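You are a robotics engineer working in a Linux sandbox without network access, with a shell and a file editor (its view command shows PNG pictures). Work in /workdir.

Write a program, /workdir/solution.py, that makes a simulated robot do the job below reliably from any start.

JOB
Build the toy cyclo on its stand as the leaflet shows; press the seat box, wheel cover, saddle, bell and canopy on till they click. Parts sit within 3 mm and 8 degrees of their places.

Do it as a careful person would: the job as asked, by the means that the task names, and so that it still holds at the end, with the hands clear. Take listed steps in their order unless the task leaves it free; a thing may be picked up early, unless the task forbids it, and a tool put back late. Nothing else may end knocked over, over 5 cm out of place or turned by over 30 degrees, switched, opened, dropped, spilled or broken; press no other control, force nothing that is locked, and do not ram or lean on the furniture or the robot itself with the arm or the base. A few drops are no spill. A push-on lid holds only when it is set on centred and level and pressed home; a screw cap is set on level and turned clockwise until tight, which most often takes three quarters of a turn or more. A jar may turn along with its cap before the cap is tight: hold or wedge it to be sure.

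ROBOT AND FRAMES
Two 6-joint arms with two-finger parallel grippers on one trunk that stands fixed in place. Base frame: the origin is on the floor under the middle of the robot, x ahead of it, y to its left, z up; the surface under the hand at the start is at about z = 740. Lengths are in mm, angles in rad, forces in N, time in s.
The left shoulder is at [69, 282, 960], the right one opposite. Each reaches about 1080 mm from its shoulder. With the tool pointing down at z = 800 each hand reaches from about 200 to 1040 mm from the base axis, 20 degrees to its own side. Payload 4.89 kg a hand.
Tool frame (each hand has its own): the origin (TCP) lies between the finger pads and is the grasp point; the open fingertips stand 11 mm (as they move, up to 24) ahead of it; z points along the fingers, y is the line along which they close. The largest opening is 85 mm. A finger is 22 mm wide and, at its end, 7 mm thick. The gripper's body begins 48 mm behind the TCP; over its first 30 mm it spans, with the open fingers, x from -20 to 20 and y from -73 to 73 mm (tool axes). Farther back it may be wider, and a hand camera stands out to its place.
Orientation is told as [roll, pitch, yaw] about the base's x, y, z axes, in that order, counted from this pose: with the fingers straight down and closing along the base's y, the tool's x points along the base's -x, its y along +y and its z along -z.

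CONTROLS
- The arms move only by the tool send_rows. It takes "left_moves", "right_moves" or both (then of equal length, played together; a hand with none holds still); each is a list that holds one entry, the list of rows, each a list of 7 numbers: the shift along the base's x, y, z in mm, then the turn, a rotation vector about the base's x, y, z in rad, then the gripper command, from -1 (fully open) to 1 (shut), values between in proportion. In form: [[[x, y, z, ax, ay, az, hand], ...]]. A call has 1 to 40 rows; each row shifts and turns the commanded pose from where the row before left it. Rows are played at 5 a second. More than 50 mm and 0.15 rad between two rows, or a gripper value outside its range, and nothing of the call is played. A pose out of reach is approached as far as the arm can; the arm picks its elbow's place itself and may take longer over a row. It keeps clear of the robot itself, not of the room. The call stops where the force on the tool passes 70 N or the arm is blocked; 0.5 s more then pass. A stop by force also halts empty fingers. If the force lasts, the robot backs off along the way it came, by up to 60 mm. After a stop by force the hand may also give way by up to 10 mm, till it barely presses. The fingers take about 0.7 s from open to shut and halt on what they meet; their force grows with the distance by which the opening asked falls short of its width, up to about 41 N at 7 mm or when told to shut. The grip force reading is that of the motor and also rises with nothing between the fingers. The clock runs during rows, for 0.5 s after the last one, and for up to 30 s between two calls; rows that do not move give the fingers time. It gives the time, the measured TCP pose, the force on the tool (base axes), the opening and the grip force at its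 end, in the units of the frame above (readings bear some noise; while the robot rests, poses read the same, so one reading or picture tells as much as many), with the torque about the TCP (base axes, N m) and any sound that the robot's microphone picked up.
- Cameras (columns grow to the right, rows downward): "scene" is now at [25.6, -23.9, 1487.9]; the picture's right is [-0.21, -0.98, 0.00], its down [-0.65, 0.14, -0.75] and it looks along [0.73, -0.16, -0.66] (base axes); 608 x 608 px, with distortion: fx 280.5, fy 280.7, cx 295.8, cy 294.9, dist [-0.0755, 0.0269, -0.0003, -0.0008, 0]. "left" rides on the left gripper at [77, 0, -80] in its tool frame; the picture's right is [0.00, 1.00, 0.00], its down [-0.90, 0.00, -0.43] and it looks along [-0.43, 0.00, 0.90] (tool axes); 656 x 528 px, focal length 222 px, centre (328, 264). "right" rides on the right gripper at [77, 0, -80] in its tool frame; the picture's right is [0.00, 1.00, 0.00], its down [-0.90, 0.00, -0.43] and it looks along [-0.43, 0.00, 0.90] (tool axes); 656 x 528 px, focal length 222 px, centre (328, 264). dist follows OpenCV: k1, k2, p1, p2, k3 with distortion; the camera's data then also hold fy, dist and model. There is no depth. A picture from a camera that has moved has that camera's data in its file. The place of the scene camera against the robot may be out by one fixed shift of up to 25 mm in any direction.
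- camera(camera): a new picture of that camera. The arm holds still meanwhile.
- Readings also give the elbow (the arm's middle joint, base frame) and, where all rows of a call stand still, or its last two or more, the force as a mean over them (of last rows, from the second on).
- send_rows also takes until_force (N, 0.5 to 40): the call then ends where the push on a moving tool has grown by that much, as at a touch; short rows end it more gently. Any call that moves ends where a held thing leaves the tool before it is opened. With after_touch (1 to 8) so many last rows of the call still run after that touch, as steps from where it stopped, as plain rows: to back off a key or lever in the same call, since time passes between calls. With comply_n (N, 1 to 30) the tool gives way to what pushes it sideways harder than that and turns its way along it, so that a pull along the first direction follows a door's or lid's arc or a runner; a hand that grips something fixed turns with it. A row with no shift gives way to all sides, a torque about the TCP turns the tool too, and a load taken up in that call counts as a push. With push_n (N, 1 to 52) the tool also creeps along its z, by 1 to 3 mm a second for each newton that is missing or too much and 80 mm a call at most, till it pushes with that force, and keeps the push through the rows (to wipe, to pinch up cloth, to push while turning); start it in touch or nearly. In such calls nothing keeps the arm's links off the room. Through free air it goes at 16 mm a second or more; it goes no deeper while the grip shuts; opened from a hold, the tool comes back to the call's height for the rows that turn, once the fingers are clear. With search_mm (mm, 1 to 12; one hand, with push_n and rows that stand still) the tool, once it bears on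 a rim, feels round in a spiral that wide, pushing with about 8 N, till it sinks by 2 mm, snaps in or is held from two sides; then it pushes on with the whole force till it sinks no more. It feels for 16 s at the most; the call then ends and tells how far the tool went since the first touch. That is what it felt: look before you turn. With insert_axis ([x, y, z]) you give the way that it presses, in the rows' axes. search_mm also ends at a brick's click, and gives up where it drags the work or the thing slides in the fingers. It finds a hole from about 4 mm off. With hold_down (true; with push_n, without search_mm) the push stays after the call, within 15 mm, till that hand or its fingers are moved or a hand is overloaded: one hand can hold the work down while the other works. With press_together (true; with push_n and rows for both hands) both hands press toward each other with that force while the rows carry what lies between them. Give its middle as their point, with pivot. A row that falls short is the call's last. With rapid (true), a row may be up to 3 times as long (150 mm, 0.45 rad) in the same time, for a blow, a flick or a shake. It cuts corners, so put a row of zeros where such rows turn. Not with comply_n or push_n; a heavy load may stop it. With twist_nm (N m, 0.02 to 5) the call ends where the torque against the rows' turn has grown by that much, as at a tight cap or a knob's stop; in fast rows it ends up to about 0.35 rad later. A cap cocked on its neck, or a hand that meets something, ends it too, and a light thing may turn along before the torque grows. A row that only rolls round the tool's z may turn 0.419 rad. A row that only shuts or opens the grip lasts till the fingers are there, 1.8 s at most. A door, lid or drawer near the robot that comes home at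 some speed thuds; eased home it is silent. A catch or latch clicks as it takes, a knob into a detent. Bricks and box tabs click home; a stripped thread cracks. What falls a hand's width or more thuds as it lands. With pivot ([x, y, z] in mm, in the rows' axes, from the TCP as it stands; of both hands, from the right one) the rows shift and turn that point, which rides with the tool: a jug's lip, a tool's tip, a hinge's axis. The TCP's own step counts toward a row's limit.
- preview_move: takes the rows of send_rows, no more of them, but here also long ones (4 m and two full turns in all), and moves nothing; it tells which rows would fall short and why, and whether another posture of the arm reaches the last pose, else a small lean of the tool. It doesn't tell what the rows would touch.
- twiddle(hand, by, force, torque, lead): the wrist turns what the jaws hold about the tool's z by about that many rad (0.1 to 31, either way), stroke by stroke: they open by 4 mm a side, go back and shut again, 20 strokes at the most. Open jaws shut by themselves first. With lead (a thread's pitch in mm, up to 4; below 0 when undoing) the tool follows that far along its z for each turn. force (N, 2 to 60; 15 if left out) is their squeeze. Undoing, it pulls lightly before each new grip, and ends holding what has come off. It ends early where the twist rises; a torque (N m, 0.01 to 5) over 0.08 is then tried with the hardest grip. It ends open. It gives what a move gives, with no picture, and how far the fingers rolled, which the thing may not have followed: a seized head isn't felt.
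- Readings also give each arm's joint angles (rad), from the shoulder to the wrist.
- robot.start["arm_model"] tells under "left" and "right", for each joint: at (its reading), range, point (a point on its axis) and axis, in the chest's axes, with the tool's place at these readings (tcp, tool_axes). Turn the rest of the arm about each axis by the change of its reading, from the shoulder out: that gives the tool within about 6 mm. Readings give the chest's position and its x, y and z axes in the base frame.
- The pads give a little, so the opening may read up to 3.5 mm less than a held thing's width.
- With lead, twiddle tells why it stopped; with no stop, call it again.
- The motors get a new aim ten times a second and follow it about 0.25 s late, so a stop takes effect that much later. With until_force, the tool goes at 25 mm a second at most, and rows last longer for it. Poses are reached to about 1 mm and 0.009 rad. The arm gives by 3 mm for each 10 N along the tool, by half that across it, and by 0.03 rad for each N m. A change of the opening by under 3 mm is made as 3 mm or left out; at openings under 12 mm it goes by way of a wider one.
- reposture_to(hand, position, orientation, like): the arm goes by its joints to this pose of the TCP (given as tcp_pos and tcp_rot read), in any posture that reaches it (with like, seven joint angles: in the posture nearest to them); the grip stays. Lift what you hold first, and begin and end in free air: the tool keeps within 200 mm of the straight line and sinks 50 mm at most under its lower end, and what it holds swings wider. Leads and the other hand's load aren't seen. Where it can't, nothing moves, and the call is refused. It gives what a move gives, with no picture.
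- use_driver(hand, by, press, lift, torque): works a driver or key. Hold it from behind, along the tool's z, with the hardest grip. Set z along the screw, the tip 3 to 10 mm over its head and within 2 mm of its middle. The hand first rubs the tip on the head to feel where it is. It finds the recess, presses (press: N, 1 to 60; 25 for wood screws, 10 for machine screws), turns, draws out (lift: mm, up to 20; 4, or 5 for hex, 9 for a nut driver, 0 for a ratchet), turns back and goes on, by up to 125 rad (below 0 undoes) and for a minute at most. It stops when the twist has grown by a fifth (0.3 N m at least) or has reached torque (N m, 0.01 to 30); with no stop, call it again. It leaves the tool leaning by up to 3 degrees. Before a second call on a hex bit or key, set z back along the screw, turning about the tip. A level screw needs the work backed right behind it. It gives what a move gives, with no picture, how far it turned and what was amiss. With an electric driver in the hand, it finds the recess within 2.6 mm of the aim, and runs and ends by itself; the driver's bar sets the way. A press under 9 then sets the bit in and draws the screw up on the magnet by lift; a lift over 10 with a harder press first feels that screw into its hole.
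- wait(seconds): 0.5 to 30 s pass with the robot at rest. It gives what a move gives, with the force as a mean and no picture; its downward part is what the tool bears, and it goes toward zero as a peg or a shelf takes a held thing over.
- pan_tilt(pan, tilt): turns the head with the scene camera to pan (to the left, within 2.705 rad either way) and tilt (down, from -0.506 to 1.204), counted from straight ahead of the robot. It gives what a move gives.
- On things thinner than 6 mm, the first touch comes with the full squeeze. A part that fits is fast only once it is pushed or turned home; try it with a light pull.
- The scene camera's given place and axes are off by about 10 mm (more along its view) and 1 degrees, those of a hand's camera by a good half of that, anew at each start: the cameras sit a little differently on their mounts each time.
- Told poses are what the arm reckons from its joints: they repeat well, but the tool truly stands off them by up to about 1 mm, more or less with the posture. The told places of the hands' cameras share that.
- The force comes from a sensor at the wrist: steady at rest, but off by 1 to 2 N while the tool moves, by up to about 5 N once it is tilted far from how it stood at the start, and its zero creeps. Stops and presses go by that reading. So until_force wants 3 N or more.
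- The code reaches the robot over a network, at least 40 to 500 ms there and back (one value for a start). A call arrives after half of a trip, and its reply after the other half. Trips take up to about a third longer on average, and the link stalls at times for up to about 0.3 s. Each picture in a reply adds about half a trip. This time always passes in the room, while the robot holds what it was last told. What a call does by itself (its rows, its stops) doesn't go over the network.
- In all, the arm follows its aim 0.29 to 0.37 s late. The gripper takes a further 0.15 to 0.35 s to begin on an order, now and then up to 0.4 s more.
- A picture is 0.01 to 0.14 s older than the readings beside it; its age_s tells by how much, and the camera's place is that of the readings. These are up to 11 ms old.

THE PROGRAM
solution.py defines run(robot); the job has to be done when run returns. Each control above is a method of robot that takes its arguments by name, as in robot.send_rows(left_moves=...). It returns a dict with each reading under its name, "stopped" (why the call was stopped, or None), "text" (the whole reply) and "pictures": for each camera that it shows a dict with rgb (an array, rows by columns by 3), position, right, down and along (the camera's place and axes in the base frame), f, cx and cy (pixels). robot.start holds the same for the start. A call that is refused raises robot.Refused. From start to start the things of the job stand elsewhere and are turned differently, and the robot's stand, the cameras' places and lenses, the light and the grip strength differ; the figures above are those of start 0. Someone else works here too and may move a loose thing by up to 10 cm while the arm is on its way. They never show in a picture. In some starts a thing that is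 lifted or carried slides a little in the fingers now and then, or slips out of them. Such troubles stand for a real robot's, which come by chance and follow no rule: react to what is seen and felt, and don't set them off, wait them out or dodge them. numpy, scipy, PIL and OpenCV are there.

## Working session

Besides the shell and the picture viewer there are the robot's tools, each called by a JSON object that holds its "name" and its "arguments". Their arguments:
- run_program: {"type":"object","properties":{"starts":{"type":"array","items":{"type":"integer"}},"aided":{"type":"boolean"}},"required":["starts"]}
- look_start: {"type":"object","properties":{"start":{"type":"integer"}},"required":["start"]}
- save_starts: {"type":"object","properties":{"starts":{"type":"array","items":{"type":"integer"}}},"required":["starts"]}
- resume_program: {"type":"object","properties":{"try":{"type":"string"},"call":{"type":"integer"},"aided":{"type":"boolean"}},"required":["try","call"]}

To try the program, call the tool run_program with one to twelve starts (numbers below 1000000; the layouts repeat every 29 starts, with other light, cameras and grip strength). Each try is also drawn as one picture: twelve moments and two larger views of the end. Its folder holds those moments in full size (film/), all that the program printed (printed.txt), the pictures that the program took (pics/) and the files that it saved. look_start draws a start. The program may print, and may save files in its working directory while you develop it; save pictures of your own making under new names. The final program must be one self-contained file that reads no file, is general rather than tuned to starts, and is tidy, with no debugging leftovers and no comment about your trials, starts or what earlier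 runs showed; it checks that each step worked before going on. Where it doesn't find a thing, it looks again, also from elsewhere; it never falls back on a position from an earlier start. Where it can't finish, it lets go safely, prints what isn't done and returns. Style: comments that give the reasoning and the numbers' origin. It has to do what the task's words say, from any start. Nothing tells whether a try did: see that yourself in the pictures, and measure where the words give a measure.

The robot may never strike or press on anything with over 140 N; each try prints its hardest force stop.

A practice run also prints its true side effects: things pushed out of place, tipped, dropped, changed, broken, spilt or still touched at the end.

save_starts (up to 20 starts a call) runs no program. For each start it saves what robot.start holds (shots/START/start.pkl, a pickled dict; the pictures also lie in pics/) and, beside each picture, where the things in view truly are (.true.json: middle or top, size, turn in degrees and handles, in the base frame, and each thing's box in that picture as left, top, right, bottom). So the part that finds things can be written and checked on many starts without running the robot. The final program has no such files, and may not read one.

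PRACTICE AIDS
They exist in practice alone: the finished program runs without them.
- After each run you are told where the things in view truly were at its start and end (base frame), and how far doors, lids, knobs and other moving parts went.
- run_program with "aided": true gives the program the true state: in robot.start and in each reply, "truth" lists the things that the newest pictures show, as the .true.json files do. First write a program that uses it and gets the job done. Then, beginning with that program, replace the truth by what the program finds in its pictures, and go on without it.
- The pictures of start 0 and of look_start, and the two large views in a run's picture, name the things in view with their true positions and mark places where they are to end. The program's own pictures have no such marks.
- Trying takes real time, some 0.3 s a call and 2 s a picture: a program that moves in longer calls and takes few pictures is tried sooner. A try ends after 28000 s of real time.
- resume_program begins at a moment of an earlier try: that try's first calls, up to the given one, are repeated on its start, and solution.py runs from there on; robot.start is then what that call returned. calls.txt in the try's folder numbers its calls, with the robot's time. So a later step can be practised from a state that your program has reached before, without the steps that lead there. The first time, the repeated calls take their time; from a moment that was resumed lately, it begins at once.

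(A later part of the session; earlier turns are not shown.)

```bash
cd /workdir && cat src/f_arm.py src/g_plan.py
```

```text
# ----------------------------------------------------------------------------
# Arms
# ----------------------------------------------------------------------------

CAMERA_IN_TOOL = np.array([77.0, 0.0, -80.0])
FULL_OPENING = 85.0
LINK_RADIUS = 62.0


def fingertip(opening):
    """How far the tips stand ahead of the TCP: 11 to 24 mm, swung on links of 57 mm."""
    return 11 + 0.935 * (np.sqrt(57.15 ** 2 - (opening / 2 - 4.9) ** 2) - 43.05)


@functools.cache
def hand_solids(opening, with_body=True):
    """The gripper in the tool's axes; its own camera sees only the fingers and the palm."""
    half, tip, share = opening / 2, fingertip(opening), opening / FULL_OPENING
    knuckle_y, knuckle_z = 55 + 8 * share, -67 - 21 * share
    links = np.array([(half + 0.5, tip - 38), (half + 13, tip - 37), (half + 30, tip - 44), (half + 33, tip - 50),
                      (knuckle_y + 7, knuckle_z), (knuckle_y, knuckle_z - 8), (30, -97), (6, -80)])
    links = links[ConvexHull(links).vertices]
    solids = [prism([(21, -48), (40, -80), (38, -100), (-38, -100), (-40, -80), (-21, -48)], 0, -22, 22, "hand")]
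    for side in (1, -1):
        solids += [box(-11, 11, side * half, side * (half + 7), tip - 38, tip, "hand"),
                   box(-8, 8, side * (half + 7), side * (half + 12.5), tip - 40, tip - 6, "hand"),
                   prism(links * (side, 1), 0, -19.5, 19.5, "hand")]
    if with_body:  # wrist, camera and the connector opposite it
        solids += [rod(2, 0, 0, 41, -210, -92, "hand", sides=10), box(38, 101, -16, 16, -126, -78, "hand"),
                   box(-63, -30, -18, 18, -122, -80, "hand")]
    return solids


def line(A, B, step=40.0):
    """Poses on the straight way from A to B, one for each row; a row may turn by 0.15 rad."""
    distance, angle = gap(A, B)
    count = int(max(distance / step, angle / 0.13)) + 1
    return [between(A, B, k / count) for k in range(1, count + 1)]


@functools.cache
def hand_in_view(opening):
    """What the hand hides from its camera, with a millimetre to spare."""
    solids = []
    for s in hand_solids(opening, False):
        grown = s.corners + np.sign(s.corners - s.middle) * (1.0, 0.5, 1.0)
        solids.append(Solid(*np.split(grown, 2), "hand"))
    return Shape(solids, step=10)


class Arm:
    """One arm: its readings, its kinematics and plain moves."""

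    def __init__(self, robot, side):
        self.robot, self.side = robot, side
        model = robot.start["arm_model"][side]
        point, axis = np.array(model["point"]), np.array(model["axis"])
        flat = np.eye(3) - np.outer(axis[1], axis[1])
        wrist = point[5] + axis[5] * ((point[6] - point[5]) @ axis[5])
        self.base = point[0] + robot.start["chest position"]
        self.outside = np.sign(self.base[1])
        self.sense = np.sign(axis[0][2])  # the left arm mirrors the right
        self.upper, self.fore = norm((point[3] - point[1]) @ flat), norm((point[4] - point[3]) @ flat)
        self.link, self.offset = norm((wrist - point[4]) @ flat), (wrist - point[0]) @ axis[1]
        self.tool_length = norm(model["tcp"] - wrist)
        # Stay clear of the joints' stops, and of a stretched elbow or wrist, where the arm is unsteady.
        self.limits = np.delete(model["range"], 2, 0) + (0.08, -0.08)
        self.limits[2, 0], self.limits[4] = 0.35, (0.5, np.pi - 0.5)
        self.mount = np.eye(4)
        self.grip = -1.0
        self.read(robot.start)

    def read(self, reply):
        turn = Rotation.from_euler("xyz", reply[f"{self.side}_tcp_rot"]).as_matrix()
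        self.tool = pose(reply[f"{self.side}_tcp_pos"], turn @ TOOL_DOWN)
        self.opening = reply[f"{self.side}_grip_width"]
        self.force = np.array(reply[f"{self.side}_contact_force"])
        return reply

    def joints(self, T, slack=0.0):
        """The joint angles (elbow up) for a pose of the tool; None if out of reach."""
        ahead = T[:3, 2]
        wrist = T[:3, 3] - self.tool_length * ahead - self.base
        span = np.hypot(wrist[0], wrist[1])
        if span < abs(self.offset) + 60:
            return None
        pan = np.arctan2(wrist[1], wrist[0]) - np.arcsin(self.offset / span)
        outward, sideways = rot(pan * Z).T[:2]
        link = unit(np.cross(ahead, sideways))
        r, z = (wrist - self.link * link) @ np.c_[outward, Z]
        cosine = (r * r + z * z - self.upper ** 2 - self.fore ** 2) / (2 * self.upper * self.fore)
        if abs(cosine) >= 1:
            return None
        elbow = np.arccos(cosine)
        shoulder = np.arctan2(r, z) - np.arctan2(self.fore * np.sin(elbow), self.upper + self.fore * cosine)
        roll = np.arctan2(link @ T[:3, 1], -link @ T[:3, 0])
        q = np.array([self.sense * pan, shoulder, elbow, shoulder + elbow + np.arctan2(link[2], link @ outward),
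                      np.arccos(np.clip(self.sense * ahead @ sideways, -1, 1)), self.sense * roll])
        return q if (q > self.limits[:, 0] - slack).all() and (q < self.limits[:, 1] + slack).all() else None

    def posture(self, q):
        """The tool's pose at joint angles q, and the corners of the arm's line from shoulder to wrist."""
        pan = rot(self.sense * q[0] * Z)
        bent = pan @ rot((q[1] + q[2] - q[3]) * Y)
        aside = self.offset * pan[:, 1]
        links = [aside, self.upper * pan @ rot(q[1] * Y) @ Z, -aside, self.fore * pan @ rot((q[1] + q[2]) * Y) @ Z,
                 aside, self.link * bent[:, 0]]
        corners = self.base + np.cumsum(links, axis=0)
        axes = bent @ rot(self.sense * (np.pi / 2 - q[4]) * X) @ TOOL_DOWN @ rot(self.sense * q[5] * Z)
        return pose(corners[-1] + self.tool_length * axes[:, 2], axes), corners

    def spine(self, T):
        """Points along the arm as far as the hand's root; the links lie within LINK_RADIUS of them."""
        q = self.joints(T, slack=0.4)
        if q is None:
            return None
        corners = np.vstack([self.posture(q)[1], apply(T, -170 * Z)])
        return np.vstack([np.linspace(a, b, int(norm(b - a) / 45) + 2) for a, b in itertools.pairwise(corners)])

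    def swing(self, A, B):
        """Poses from A to B with all joints turning evenly, which keeps them within their ranges."""
        a, b = self.joints(A, slack=0.4), self.joints(B, slack=0.4)
        coarse = [self.posture(q)[0] for q in np.linspace(a, b, 9)]
        count = int(8 * max(max(np.divide(gap(*pair), (42, 0.13))) for pair in itertools.pairwise(coarse))) + 1
        return [self.posture(q)[0] for q in np.linspace(a, b, count + 1)[1:]]

    def send(self, rows, **options):
        rows = [[*map(float, row), self.grip] for row in rows]
        return self.read(self.robot.send_rows(**{f"{self.side}_moves": [rows]}, **options))

    def follow(self, poses, **options):
        """Goes through the poses; gives the last reply, which tells of any stop."""
        rows = [np.r_[B[:3, 3] - A[:3, 3], rotvec(B[:3, :3] @ A[:3, :3].T)]
                for A, B in itertools.pairwise([self.tool] + poses)]
        for first in range(0, len(rows), 40):
            reply = self.send(rows[first:first + 40], **options)
            if reply["stopped"]:
                break
        return reply

    def move(self, T, step=40.0, **options):
        return self.follow(line(self.tool, T, step), **options)

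    def set_opening(self, opening):
        self.grip = float(np.clip(1 - 2 * opening / FULL_OPENING, -1, 1))
        return self.send(np.zeros((2, 6)))

    def look(self):
        view = View(self.robot.camera(camera=self.side)["pictures"][self.side], self.side)
        view.mount, view.hand = self.mount, [(hand_in_view(round(self.opening)), self.tool)]
        return view


# ----------------------------------------------------------------------------
# Planning grasps and ways
# ----------------------------------------------------------------------------

# Per part, the pairs of faces that the pads can take: a point between them, the closing axis,
# the width, how far the fingertips may reach past that point (best first), and a cost.
PINCHES = {
    "frame": [((55, 0, 8), Y, 21.8, (4, 0), 0), ((20, 0, 8), Y, 53.8, (4, 0), 1)],
    "single wheel": [((0, 0, 0), Y, 9.3, (-16, -23, -28), 0)],
    "pedal crank": [((0, 0, 0), Y, 36, (-5.5, -7.5), 0)],
    "front wheel pair": [((0, y, 0), Y, 9.3, (-16, -23, -28), 0) for y in (50, -50)],
    "seat box": [((0, 0, 14), Y, 53.6, (4, -2), 0), ((0, 0, 14), X, 67.6, (4, -2), 0.2)],
    "wheel cover": [((0, 0, 22), Y, 46.8, (8, 0), 0)],
    "footrest": [((0, 0, 8), Y, 53.6, (4, 0), 0), ((0, 0, 8), X, 31.8, (4,), 2)],
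    "saddle": [((-2.2, 0, 62), X, 43.2, (9, 4, 1), 0), ((0, 0, 7), X, 37.8, (4, 1), 0.3),
               ((0, 0, 7), Y, 19.8, (4, 1), 0.3)],
    "seat pad": [((0, 0, 8.5), Y, 49.6, (4.5, 0), 0), ((0, 0, 8.5), X, 49.6, (4.5, 0), 0)],
    "handlebar": [((0, 0, 74), X, 19.8, (12, 4), 0), ((0, 0, 45), X, 19.8, (8,), 1), ((0, 0, 45), Y, 19.8, (8,), 1)],
    "bell": [((0, 0, 7), rot(k * 30 * DEG * Z) @ Y, 17.9, (4.5,), 0) for k in range(6)],
    "backrest": [((0, 0, 65), Y, 53.8, (12, 4), 0), ((0, 0, 73), X, 13.8, (6,), 0.5), ((0, 0, 40), Y, 53.8, (4,), 1)],
    "canopy": [((30, 0, 9.5), Y, 53.8, (6, 2), 0), ((0, 0, 9.5), Y, 53.8, (6, 2), 2)],
}
STEEPEST_TILT = 62 * DEG  # beyond this the wrist meets the table
STEEPEST_LEAN = 25 * DEG  # of the closing axis out of the level
LOOK_BACK = 70.0  # from this far a part lies in the middle of the hand's picture
PLAY = (10, 7, 5, 3.5, 2.5)  # by how much each open finger may stand off the part, best first


class Grasp(NamedTuple):
    tool: np.ndarray  # in the part's axes
    width: float
    cost: float


class Stop(NamedTuple):
    """An arm with a grasp at one pose of the part."""
    part: np.ndarray
    opening: float
    cost: float


class Hop(NamedTuple):
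    """One carry of a part: to its place (final), or to the table for another grasp."""
    arm: Arm
    grasp: Grasp
    start: Stop
    end: Stop
    final: bool

    @property
    def cost(self):
        return self.grasp.cost + self.start.cost + self.end.cost


def clearance(solids, T, points, enough=30.0):
    """How far the points stay from the solids at pose T."""
    local, least = apply(inv(T), points), enough
    for s in solids:
        near = local[((local > s.low - least) & (local < s.high + least)).all(1)]
        if len(near):
            least = min(least, s.depth(near).min())
    return least


@functools.cache
def grasps(name):
    """Each pinch from all round; set off sideways, a tilted pad gets deeper with its corner."""
    found = []
    for point, axis, width, bites, cost in PINCHES[name]:
        for angle, (rank, bite), aside in itertools.product(np.arange(48) * 7.5 * DEG, enumerate(bites), (0, 6, -6)):
            ahead = rot(angle * axis) @ -Z
            for y in (axis, -axis):
                axes = np.c_[np.cross(y, ahead), y, ahead]
                tool = pose(point + axes @ (aside, 0, bite - fingertip(width)), axes)
                found.append(Grasp(tool, width, cost + 0.4 * rank + 0.1 * abs(aside)))
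    return found


def way_out(tool):
    """The most upward direction in which open fingers slide off what lies between them."""
    return unit(Z - tool[2, 1] * tool[:3, 1])


def tilt_cost(tools):
    """A tool that points straight down is best; endless if it tilts too far."""
    tilt = np.arccos(np.clip(-tools[..., 2, 2], -1, 1))
    usable = (tilt < STEEPEST_TILT) & (np.abs(tools[..., 2, 1]) < np.sin(STEEPEST_LEAN))
    return np.where(usable, (tilt / (35 * DEG)) ** 2 + tilt / (60 * DEG), np.inf)


class Room:
    """What the arms have to keep clear of: the table, the things on it, and the wall behind."""

    def __init__(self, poses):
        self.points = np.vstack([apply(T, SHAPES[name].points) for name, T in poses.items()])
        self.tree, self.stops = cKDTree(self.points), {}
        self.wall = apply(poses["leaflet"], SHAPES["leaflet"].corners)[:, 0].max() + 30  # it stands before the wall

    def clearance(self, solids, T):
        """From the things and the wall, and from the table."""
        corners = apply(T, np.vstack([s.corners for s in solids]))
        near = self.points[((self.points > corners.min(0) - 30) & (self.points < corners.max(0) + 30)).all(1)]
        return min(clearance(solids, T, near), self.wall - corners[:, 0].max()), corners[:, 2].min() - TABLE_Z

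    def has_room_for(self, arm, T):
        spine = arm.spine(T)
        return (spine is not None and self.tree.query(spine, distance_upper_bound=100)[0].min() > LINK_RADIUS + 8
                and spine[:, 2].min() > TABLE_Z + LINK_RADIUS + 8 and spine[:, 0].max() < self.wall - LINK_RADIUS)

    def rise(self, name, part):
        """How far above this pose a part is a good 10 mm clear of everything."""
        return next((up for up in range(16, 120, 3)
                     if min(self.clearance(SHAPES[name].solids, shifted(part, up * Z))) > 11), 120)

    def stop(self, arm, name, grasp, part):
        """The opening and the cost with which an arm can take or leave a part there; None if it can't."""
        tool = part @ grasp.tool
        cost, out = tilt_cost(tool), way_out(tool)
        across = max(-arm.outside * tool[1, 3], 0)  # into the other arm's half, where that one waits
        if across > 330 or any(arm.joints(shifted(tool, up * out)) is None for up in (0, LOOK_BACK)):
            return None
        shut, own, options = hand_solids(round(grasp.width)), apply(part, SHAPES[name].points), []
        if min(apply(tool, s.corners)[:, 2].min() for s in shut) < TABLE_Z + 1.8 or clearance(shut, tool, own) < -0.6:
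            return None
        things = self.clearance(shut, tool)[0]
        if things < 1.2 or not self.has_room_for(arm, tool):
            return None
        for play in PLAY:
            opening = min(grasp.width + 2 * play, FULL_OPENING)
            hand, free = hand_solids(round(opening)), min(things + 2, play + 1)
            for up in (0, 12, 25, 45, 70, 110):
                T = shifted(tool, up * out)
                free = min(free, self.clearance(hand, T)[0], clearance(hand, T, own, play) + 1)
                if free < 1.2:
                    break
            else:
                options.append((free, opening))
                if free >= min(things + 2, play):
                    break
        if not options:
            return None
        free, opening = max(options)
        return Stop(part, opening, cost + 5 / free + across / 400)

    def best_hop(self, arms, name, start, ends, final, worst=np.inf):
        """The cheapest carry from start to one of the ends, trying the least tilted grasps first."""
        options = grasps(name)
        tools = np.array([grasp.tool for grasp in options])
        # Besides its tilt, each stop costs at least 0.45 for its clearance.
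        least = ([grasp.cost + 0.9 for grasp in options] + tilt_cost(start @ tools)
                 + np.array([tilt_cost(end @ tools) for end in ends]))
        best = None
        for (e, g), arm in itertools.product(zip(*np.unravel_index(least.argsort(None), least.shape)), arms):
            if least[e, g] >= worst:
                break
            stops = []
            for part in (start, ends[e]):
                key = arm.side, name, g, part.tobytes()
                if key not in self.stops and all(stops):
                    self.stops[key] = self.stop(arm, name, options[g], part)
                stops.append(self.stops.get(key))
            if all(stops) and (hop := Hop(arm, options[g], *stops, final)).cost < worst:
                best, worst = hop, hop.cost
        return best

    def way(self, arm, goal, other, load=None):
        """Poses up, across and down to a goal, as low as is safe; None if there is no way.

        load is a held shape with its pose in the tool's axes.
        """
        hand, start = hand_solids(round(arm.opening)), arm.tool
        beside = cKDTree(np.vstack([other.spine(other.tool), apply(other.tool, [CAMERA_IN_TOOL, -60 * Z, 0 * Z])]))

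        def clear(T, margin):
            free = self.clearance(hand, T) + (self.clearance(load[0].solids, T @ load[1]) if load else ())
            if min(free) < margin or not self.has_room_for(arm, T):
                return False
            outer = np.vstack([arm.spine(T), apply(T, [CAMERA_IN_TOOL, -60 * Z, 0 * Z])])
            return beside.query(outer)[0].min() > 2 * LINK_RADIUS + 10

        def raised(T, height):
            """Above T, drawn in toward the shoulder if the arm is too short for that."""
            inward = unit((arm.base - T[:3, 3]) * (1, 1, 0))
            above = [shifted(T, (height - T[2, 3]) * Z + pull * inward) for pull in range(0, 161, 20)]
            return next((U for U in above if arm.joints(U, slack=0.03) is not None), None)

        for height in np.arange(max(start[2, 3], goal[2, 3]), TABLE_Z + 420, 20):
            a, b = raised(start, height), raised(goal, height)
            if a is None or b is None:
                continue
            across, up, down = arm.swing(a, b), line(start, a, 30), line(b, goal, 30)
            if all(clear(T, 22) for T in [a] + across) and all(clear(T, 0.5) for T in up + down):
                return up + across + down
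        return None
```

```bash
cd /workdir && cat src/h_job.py src/z_dev.py
```

```text
# ----------------------------------------------------------------------------
# The job
# ----------------------------------------------------------------------------

SURVEY_Z = TABLE_Z + 320  # the fingertips pass 40 mm above the leaflet
# x, y and forward pitch of the survey's pictures; each sees about 480 mm along x and 1000 along y.
SURVEY = {"left": [(520, 100, 0), (760, 100, 0.2), (760, 380, 0.2), (520, 380, 0)],
          "right": [(520, -170, 0), (760, -170, 0.2), (760, -480, 0.2), (520, -480, 0)]}
# Plainly coloured things first: what is known can't be mistaken for the next thing.
SEARCH_ORDER = ("leaflet", "loaded rack", "frame", "wheel cover", "seat pad", "canopy", "handlebar",
                "backrest", "seat box", "saddle", "footrest", "bell")
MOUNT_SHIFT, MOUNT_TURN = (4, 4, 8), 0.012  # how far a hand camera may sit from its told place
REGRASP_COST = 1.5  # as bad as a tilt of 35 degrees
ENTRY = PEG_HEIGHT + 3  # a part this far above its place is just clear of the pegs


class Trouble(Exception):
    """A step didn't work."""


def plausible(area_share, support):
    """Right finds show 0.4 to 0.95 of their paint and 0.5 to 0.95 of their borders; wrong ones under 0.3."""
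    return area_share > 0.22 and support.share > 0.42 and support.borders > 15


class Job:
    def __init__(self, robot):
        self.arms = [Arm(robot, "left"), Arm(robot, "right")]
        self.poses = {}  # of all that is known
        self.built = []  # the parts that sit in their places
        self.held = None  # the part in the hand: its name, the arm, its pose in the tool's axes

    def other(self, arm):
        return self.arms[arm is self.arms[0]]

    def room(self, without=None):
        return Room({name: T for name, T in self.poses.items() if name != without})

    def place(self, name):
        return self.poses["stand"] @ pose(CYCLO_ON_STAND + PLACES[name])

    def loose(self):
        return [name for name in PLACES if name in self.poses and name not in self.built]

    def freedom(self, name, shift):
        """How a loose thing may differ from its pose; one in the rack can slide and turn on its axle."""
        T = self.poses[name]
        if name in IN_RACK and norm(T[:3, 3] - (self.poses["rack"] @ IN_RACK[name])[:3, 3]) < 8:
            return Freedom([name], (0.7, 2, 0.7), (0.01, 0.05, 0.02), T)
        return on_table(name, T, shift)

    # ---- Moving ------------------------------------------------------------

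    def travel(self, arm, goal):
        name, _, grip = self.held if self.held and self.held[1] is arm else (None, None, None)
        way = self.room(without=name).way(arm, goal, self.other(arm), name and (SHAPES[name], grip))
        if way is None:
            raise Trouble(f"no free way for the {arm.side} arm")
        if stopped := arm.follow(way)["stopped"]:
            raise Trouble(stopped)

    def park(self, arm):
        home = pose((400, arm.outside * 490, SURVEY_Z), TOOL_DOWN)
        if gap(arm.tool, home)[0] > 20:
            self.travel(arm, home)

    def look_at(self, arm, point, distance, yaw):
        """A picture of a point, from straight above if the arm reaches there, else from nearer the shoulder."""
        outward = unit((point - arm.base) * (1, 1, 0))
        room = self.room()
        for pitch, more in itertools.product((0, 0.25, 0.5, 0.75), (0, 60)):
            axes = rot(pitch * np.cross(outward, Z)) @ rot(yaw * Z) @ TOOL_DOWN
            T = pose(point - (distance + more) * axes[:, 2], axes)
            if arm.joints(T) is not None and room.way(arm, T, self.other(arm)):
                self.travel(arm, T)
                return [arm.look()]
        return []

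    # ---- Looking -----------------------------------------------------------

    def survey(self, offset):
        """Pictures of the whole table, taken above all that can stand on it."""
        views = []
        for arm in self.arms[::-1]:
            arm.move(pose((460, arm.outside * 490, SURVEY_Z), TOOL_DOWN))
        for arm in self.arms:
            for x, y, pitch in SURVEY[arm.side]:
                arm.move(pose((x + offset[0], y + offset[1], SURVEY_Z), rot(-pitch * Y) @ TOOL_DOWN))
                views.append(arm.look())
        return views

    def calibrate(self, views, names, reaches):
        """Fits the cameras' mounts together with the named things."""
        for view in views:
            view.mount = next(arm.mount for arm in self.arms if arm.side == view.side)
        mounts = [Freedom([view for view in views if view.side == arm.side], MOUNT_SHIFT, MOUNT_TURN) for arm in self.arms]
        poses, support = fit(views, {name: self.poses[name] for name in names},
                             mounts + [self.freedom(name, 8) for name in names], reaches)
        self.poses.update(poses)
        for arm, mount in zip(self.arms, mounts):
            arm.mount = arm.mount @ mount.motion
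        return support

    def recognise(self, canvases, name, fallen=False):
        """Searches pictures for a thing, upright first unless it has fallen; tells whether it was found."""
        known = {other: T for other, T in self.poses.items() if other != name}
        rests = resting_poses(name)
        if name not in PLACES:
            trials = [rests[:1]]
        else:
            trials = [rests] if fallen or name == "saddle" else [rests[:1], rests]
        for trial in trials:
            T, area_share, support = find(canvases, name, known, trial)
            if plausible(area_share, support):
                if name == "loaded rack":
                    self.poses.update({"rack": T} | {part: T @ U for part, U in IN_RACK.items()})
                else:
                    self.poses[name] = T
                return True
        return False

    def take_stock(self):
        """Finds everything, and measures how the hand cameras truly sit."""
        missing = list(SEARCH_ORDER)
        for offset in ((0, 0), (-60, -50), (40, 50)):
            views = self.survey(offset)
            if "stand" not in self.poses:
                # The stand is large enough to be found before the cameras are calibrated.
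                T = find([Canvas(view) for view in views], "stand", {}, resting_poses("stand")[:1])[0]
                if T is None:
                    continue
                self.poses["stand"] = T
                self.calibrate(views, ["stand"], (14, 9, 5, 3))
            canvases = [Canvas(view) for view in views]
            if not self.recognise(canvases, "stand"):
                del self.poses["stand"]
                continue
            missing = [name for name in missing if not self.recognise(canvases, name)]
            if not missing:
                break
        if not {"stand", "leaflet", "rack"} <= set(self.poses):
            raise Trouble("the stand, the rack or the leaflet isn't to be seen")
        # Only pictures with the hand turned tell a shifted camera from a shifted table.
        middle = apply(self.poses["stand"], SHAPES["stand"].middle)
        for arm in self.arms[::-1]:
            self.park(self.other(arm))
            for yaw in (1.5, -1.5):
                views += self.look_at(arm, middle, 130, yaw)
        self.calibrate(views, [name for name in self.poses if name != "leaflet"], (10, 6, 3, 2))

    def seek(self, name, near, fallen=False):
        """Looks for a part that isn't where it was: round that place, then all over the table."""
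        self.poses.pop(name, None)
        if near is not None:
            arm = min(self.arms, key=lambda a: norm(a.base - near))
            self.park(self.other(arm))
            spot = np.r_[near[:2], TABLE_Z]
            views = [view for yaw in (1.0, 0, -1.0) for view in self.look_at(arm, spot, 220, yaw)]
            if views and self.recognise([Canvas(view) for view in views], name, fallen):
                return
        for offset in ((0, 0), (-60, -50)):
            for arm in self.arms:
                self.park(arm)
            if self.recognise([Canvas(view) for view in self.survey(offset)], name, fallen):
                return
        raise Trouble(f"the {name} isn't to be seen")

    def review(self, view, target):
        """Brings the loose things in a close picture up to date; someone may have moved one."""
        eye = view.camera[:3, 3]
        near = [name for name in self.loose() if name == target or norm(self.poses[name][:3, 3] - eye) < 330]
        poses, support = fit([view], self.poses, [self.freedom(name, 2.5) for name in near], (6, 4, 2))
        gone = [name for name in near if support[name].share < 0.33 and (name == target or support[name].borders > 30)]
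        if target not in gone:
            self.poses[target] = poses[target]
        for name in gone:
            print(f"The {name} isn't where it was.")
            self.seek(name, self.poses[name][:3, 3])
        return not gone

    def sight(self, view, name, T, freedom, reaches):
        """Fits a part together with the cyclo so far. Gives its pose, where the cyclo seems shifted to, and support.

        The arm's own error of up to 1 mm shows as that shift, and so drops out.
        """
        cyclo = Freedom(["stand"] + self.built, 1.0, 0.002, pose(self.place(name)[:3, 3]))
        poses, support = fit([view], {**self.poses, name: T}, [freedom, cyclo], reaches)
        return poses[name], poses["stand"] @ inv(self.poses["stand"]), support[name]

    # ---- Planning ----------------------------------------------------------

    def free_spots(self, name, room):
        """Places for setting a part down, among the things' places and so surely on the table."""
        grid = np.mgrid[380:800:25, -400:400:25].reshape(2, -1).T
        inside = (grid @ self.table[:, :2].T + self.table[:, 2]).max(1) < -SHAPES[name].radius / 2
        grid = grid[inside]
        free = np.minimum(cKDTree(room.points[:, :2]).query(grid)[0] - SHAPES[name].radius, 70)
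        score = free - 0.05 * norm(grid - self.poses[name][:2, 3]) - 0.05 * norm(grid - (550, 0))
        states = np.c_[grid, np.zeros((len(grid), 2))]
        return [grid[k] for k in distinct(states, score, 150, 3) if free[k] > 12]

    def plan(self, name):
        """The next carry of a part: straight to its place if a good grasp serves both ends."""
        room, start = self.room(without=name), self.poses[name]
        goals = [self.place(name) @ same for same in SAME_AFTER[name]]
        spots, rests = self.free_spots(name, room), resting_poses(name)

        def on_spots(rest):
            return lying([rest], np.array([(*spot, k * np.pi / 4, 0) for spot in spots for k in range(8)]).reshape(-1, 4))

        def by_way_of_standing(start, worst=np.inf):
            """A carry that stands the part upright on a free spot, from where it can be put on."""
            ends = list(on_spots(rests[0]))
            while ends and (hop := room.best_hop(self.arms, name, start, ends, False, worst - 1.2)):
                if room.best_hop(self.arms, name, hop.end.part, goals, True, worst - hop.cost):
                    return hop
                ends = [end for end in ends if end is not hop.end.part]
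            return None

        direct = room.best_hop(self.arms, name, start, goals, True)
        if direct and name in IN_RACK:  # set down, these would roll or tip
            return direct
        if hop := by_way_of_standing(start, direct.cost - REGRASP_COST if direct else np.inf) or direct:
            return hop
        # Hemmed in or upside down: first into the open, on the side that it lies on if that will do.
        for rest in sorted(rests, key=lambda rest: -rest[2, :3] @ start[2, :3]):
            for end in on_spots(rest):
                hop = room.best_hop(self.arms, name, start, [end], False)
                if hop and by_way_of_standing(end):
                    return hop
        raise Trouble(f"no grasp reaches the {name}")

    # ---- Handling ----------------------------------------------------------

    def pick_up(self, name, hop):
        """Takes a part; False if it has to be planned anew because things lie otherwise."""
        arm, planned = hop.arm, self.poses[name]
        self.park(self.other(arm))
        if hop.start.opening < arm.opening - 3:
            arm.set_opening(hop.start.opening)
        tool = planned @ hop.grasp.tool
        out = way_out(tool)
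        self.travel(arm, shifted(tool, LOOK_BACK * out))
        arm.set_opening(hop.start.opening)
        if not self.review(arm.look(), name):
            return False
        distance, angle = gap(self.poses[name], planned)
        if distance > 3 or angle > 0.1:
            return False
        tool = self.poses[name] @ hop.grasp.tool
        arm.move(shifted(tool, 50 * out))
        if arm.move(tool, step=5, until_force=5)["stopped"] or gap(arm.tool, tool)[0] > 3:
            arm.move(shifted(arm.tool, LOOK_BACK * out))
            raise Trouble(f"the fingers met something on their way to the {name}")
        if gap(arm.tool, tool)[0] > 0.6:
            arm.move(tool)
        arm.set_opening(0)
        if not -3.5 < arm.opening - hop.grasp.width < 2:
            width = arm.opening
            arm.set_opening(hop.start.opening)
            arm.move(shifted(arm.tool, LOOK_BACK * out))
            raise Trouble(f"the fingers closed to {width:.0f} mm instead of {hop.grasp.width:.0f} on the {name}")
        self.held = name, arm, inv(arm.tool) @ self.poses[name]
        rise = self.room(without=name).rise(name, self.poses[name])
        if stopped := arm.move(shifted(arm.tool, rise * Z), step=12)["stopped"]:
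            raise Trouble(stopped)
        return True

    def let_go(self, hop):
        name, arm, grip = self.held
        self.poses[name], self.held = arm.tool @ grip, None
        arm.set_opening(hop.end.opening)
        arm.move(shifted(arm.tool, LOOK_BACK * way_out(arm.tool)), step=15)

    def measure_grip(self):
        """Measures how the part lies in the fingers, where it may have slid; gives the cyclo's seeming shift."""
        name, arm, grip = self.held
        T = arm.tool @ grip
        sliding = Freedom([name], (3, 0.7, 3), (0.015, 0.06, 0.015), pose(apply(T, SHAPES[name].middle), arm.tool[:3, :3]))
        T, shift, support = self.sight(arm.look(), name, T, sliding, (8, 5, 3, 2))
        self.held = name, arm, inv(arm.tool) @ T
        return shift

    def carry_over(self, goal):
        name, arm, grip = self.held
        rise = self.room(without=name).rise(name, goal)
        self.travel(arm, shifted(goal, rise * Z) @ inv(grip))
        return rise

    def set_down(self, hop):
        goal = hop.end.part
        self.carry_over(goal)
        self.measure_grip()
        name, arm, grip = self.held
        arm.move(shifted(goal, 6 * Z) @ inv(grip), step=8)
        arm.move(shifted(goal, -1.5 * Z) @ inv(grip), step=1, until_force=3)
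        self.let_go(hop)

    def line_up(self, goal, height):
        """Brings the held part just over its pegs; gives its place as this arm sees it."""
        for _ in range(4):
            seen = self.measure_grip() @ goal
            name, arm, grip = self.held
            distance, angle = gap(arm.tool @ grip, shifted(seen, height * Z))
            arm.move(shifted(seen, height * Z) @ inv(grip))
            if height == ENTRY and distance < 1.0 and angle < 1.5 * DEG:
                break
            if height != ENTRY:
                height = ENTRY
                arm.move(shifted(seen, height * Z) @ inv(grip), step=6)
        return seen

    def put_on(self, hop):
        seen = self.line_up(hop.end.part, self.carry_over(hop.end.part))
        name, arm, grip = self.held
        reply = arm.move(shifted(seen, -2 * Z) @ inv(grip), step=1.5, until_force=8)
        print("   down", reply["stopped"], (arm.tool @ grip - seen)[:3, 3].round(2), arm.force, reply["text"][-200:] if "lick" in reply["text"] else "")
        if name in CLICKING:
            for force in (15, 30, 45):
                reply = arm.send(np.zeros((6, 6)), push_n=force)
                print("   push", force, reply["stopped"], (arm.tool @ grip - seen)[:3, 3].round(2), arm.force, [l for l in reply["text"].split("\n") if "lick" in l or "ound" in l], [k for k in reply if "sound" in k])
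                if "lick" in reply["text"]:
                    break
        self.let_go(hop)
        self.poses[name] = hop.end.part
        resting = Freedom([name], 2, 0.04, pose(apply(hop.end.part, SHAPES[name].middle)))
        T, shift, support = self.sight(arm.look(), name, hop.end.part, resting, (6, 4, 2))
        off = inv(shift @ hop.end.part) @ T
        print("   sits", off[:3, 3].round(2), (rotvec(off) / DEG).round(1), round(support.share, 2), support.borders)
        self.built.append(name)

    def build(self):
        self.take_stock()
        self.table = ConvexHull(self.room().points[:, :2]).equations
        for name in PLACES:
            for _ in range(6):
                hop = self.plan(name)
                if self.pick_up(name, hop):
                    self.put_on(hop) if hop.final else self.set_down(hop)
                if name in self.built:
                    break
        for arm in self.arms:
            self.park(arm)


def run(robot):
    Job(robot).build()


# ---- dev hooks (not part of the final program) ----
import pickle, time, traceback
np.set_printoptions(precision=2, suppress=True, linewidth=170)
def _show(T): return f"{np.round(T[:3,3],1)} {np.round(Rotation.from_matrix(T[:3,:3]).as_euler('xyz',degrees=True),1)}"
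class _Spy:
    def __init__(s, robot): s.r, s.start, s.n, s.truth, s.last = robot, robot.start, 0, {}, None
    def __getattr__(s, k):
        def call(**a):
            d = getattr(s.r, k)(**a); s.n += 1
            for t in d.get('truth', []): s.truth[t['name']] = t
            if k == 'camera': s.last = d['pictures'][a['camera']]
            else:
                s.t = d['time_s']
                if d['stopped'] and 'until_force' not in a: print('   STOP', s.n, d['stopped'][:150])
            return d
        return call
_spy = None; _job = None
def _wrap(cls, k, after):
    f = getattr(cls, k)
    def g(self, *a, **kw):
        t = time.time(); r = f(self, *a, **kw); after(self, a, r, time.time() - t); return r
    setattr(cls, k, g)
def _looked(arm, a, view, t):
    view.n = _spy.n
    pickle.dump(dict(side=arm.side, tool=arm.tool, opening=arm.opening, mount=arm.mount, poses=dict(_job.poses), built=list(_job.built),
                     held=_job.held and (_job.held[0], _job.held[2]), pic={k: v for k, v in _spy.last.items() if k != 'rgb'}), open(f'look{_spy.n:03d}.pkl', 'wb'))
_wrap(Arm, 'look', _looked)
def _planned(j, a, h, t):
    tl = lambda s: round(np.degrees(np.arccos(-(s.part @ h.grasp.tool)[2, 2])))
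    print(f"[{_spy.n}] {a[0]}: {h.arm.side} final={h.final} w={h.grasp.width} open {h.start.opening:.0f}/{h.end.opening:.0f} tilt {tl(h.start)}/{tl(h.end)} cost {h.start.cost:.1f}/{h.end.cost:.1f} cam {(h.grasp.tool[:3,0]).round(1)} at {h.start.part[:2,3].round()} ({t:.1f}s)")
_wrap(Job, 'plan', _planned)
def _sighted(j, a, r, t):
    if j.held:
        d = inv(j.held[1].tool) @ r[0] @ inv(j.held[2]); m = apply(j.held[2], SHAPES[a[1]].middle)
        print(f"   [{a[0].n}] grip change {apply(d, m) - m} {rotvec(d) / DEG} shift {apply(r[1], j.place(a[1])[:3,3]) - j.place(a[1])[:3,3]} sup {r[2].share:.2f}/{r[2].borders:.0f}")
_wrap(Job, 'sight', _sighted)
_wrap(Job, 'calibrate', lambda j, a, r, t: print('   mounts', [_show(x.mount) for x in j.arms], {n[:6]: round(float(q.share), 2) for n, q in r.items()}))
_find = find
def find(c, name, known, rests):
    r = _find(c, name, known, rests)
    if not plausible(*r[1:]) or r[2].share < 0.55 or _job.built: print(f"   find {name} ({len(rests)}) area {r[1]:.2f} edges {r[2].share:.2f}/{r[2].borders:.0f}", r[0] is not None and _show(r[0]))
    return r
_init = Job.__init__
def _new(self, robot):
    global _job
    _job = self; _init(self, robot)
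Job.__init__ = _new
_run = run
def run(robot):
    global _spy
    _spy = _Spy(robot); t = time.time()
    try: _run(_spy)
    except Exception: traceback.print_exc(file=__import__('sys').stdout)
    print(f'calls {_spy.n} sim {_spy.t:.0f}s real {time.time() - t:.0f}s')
```

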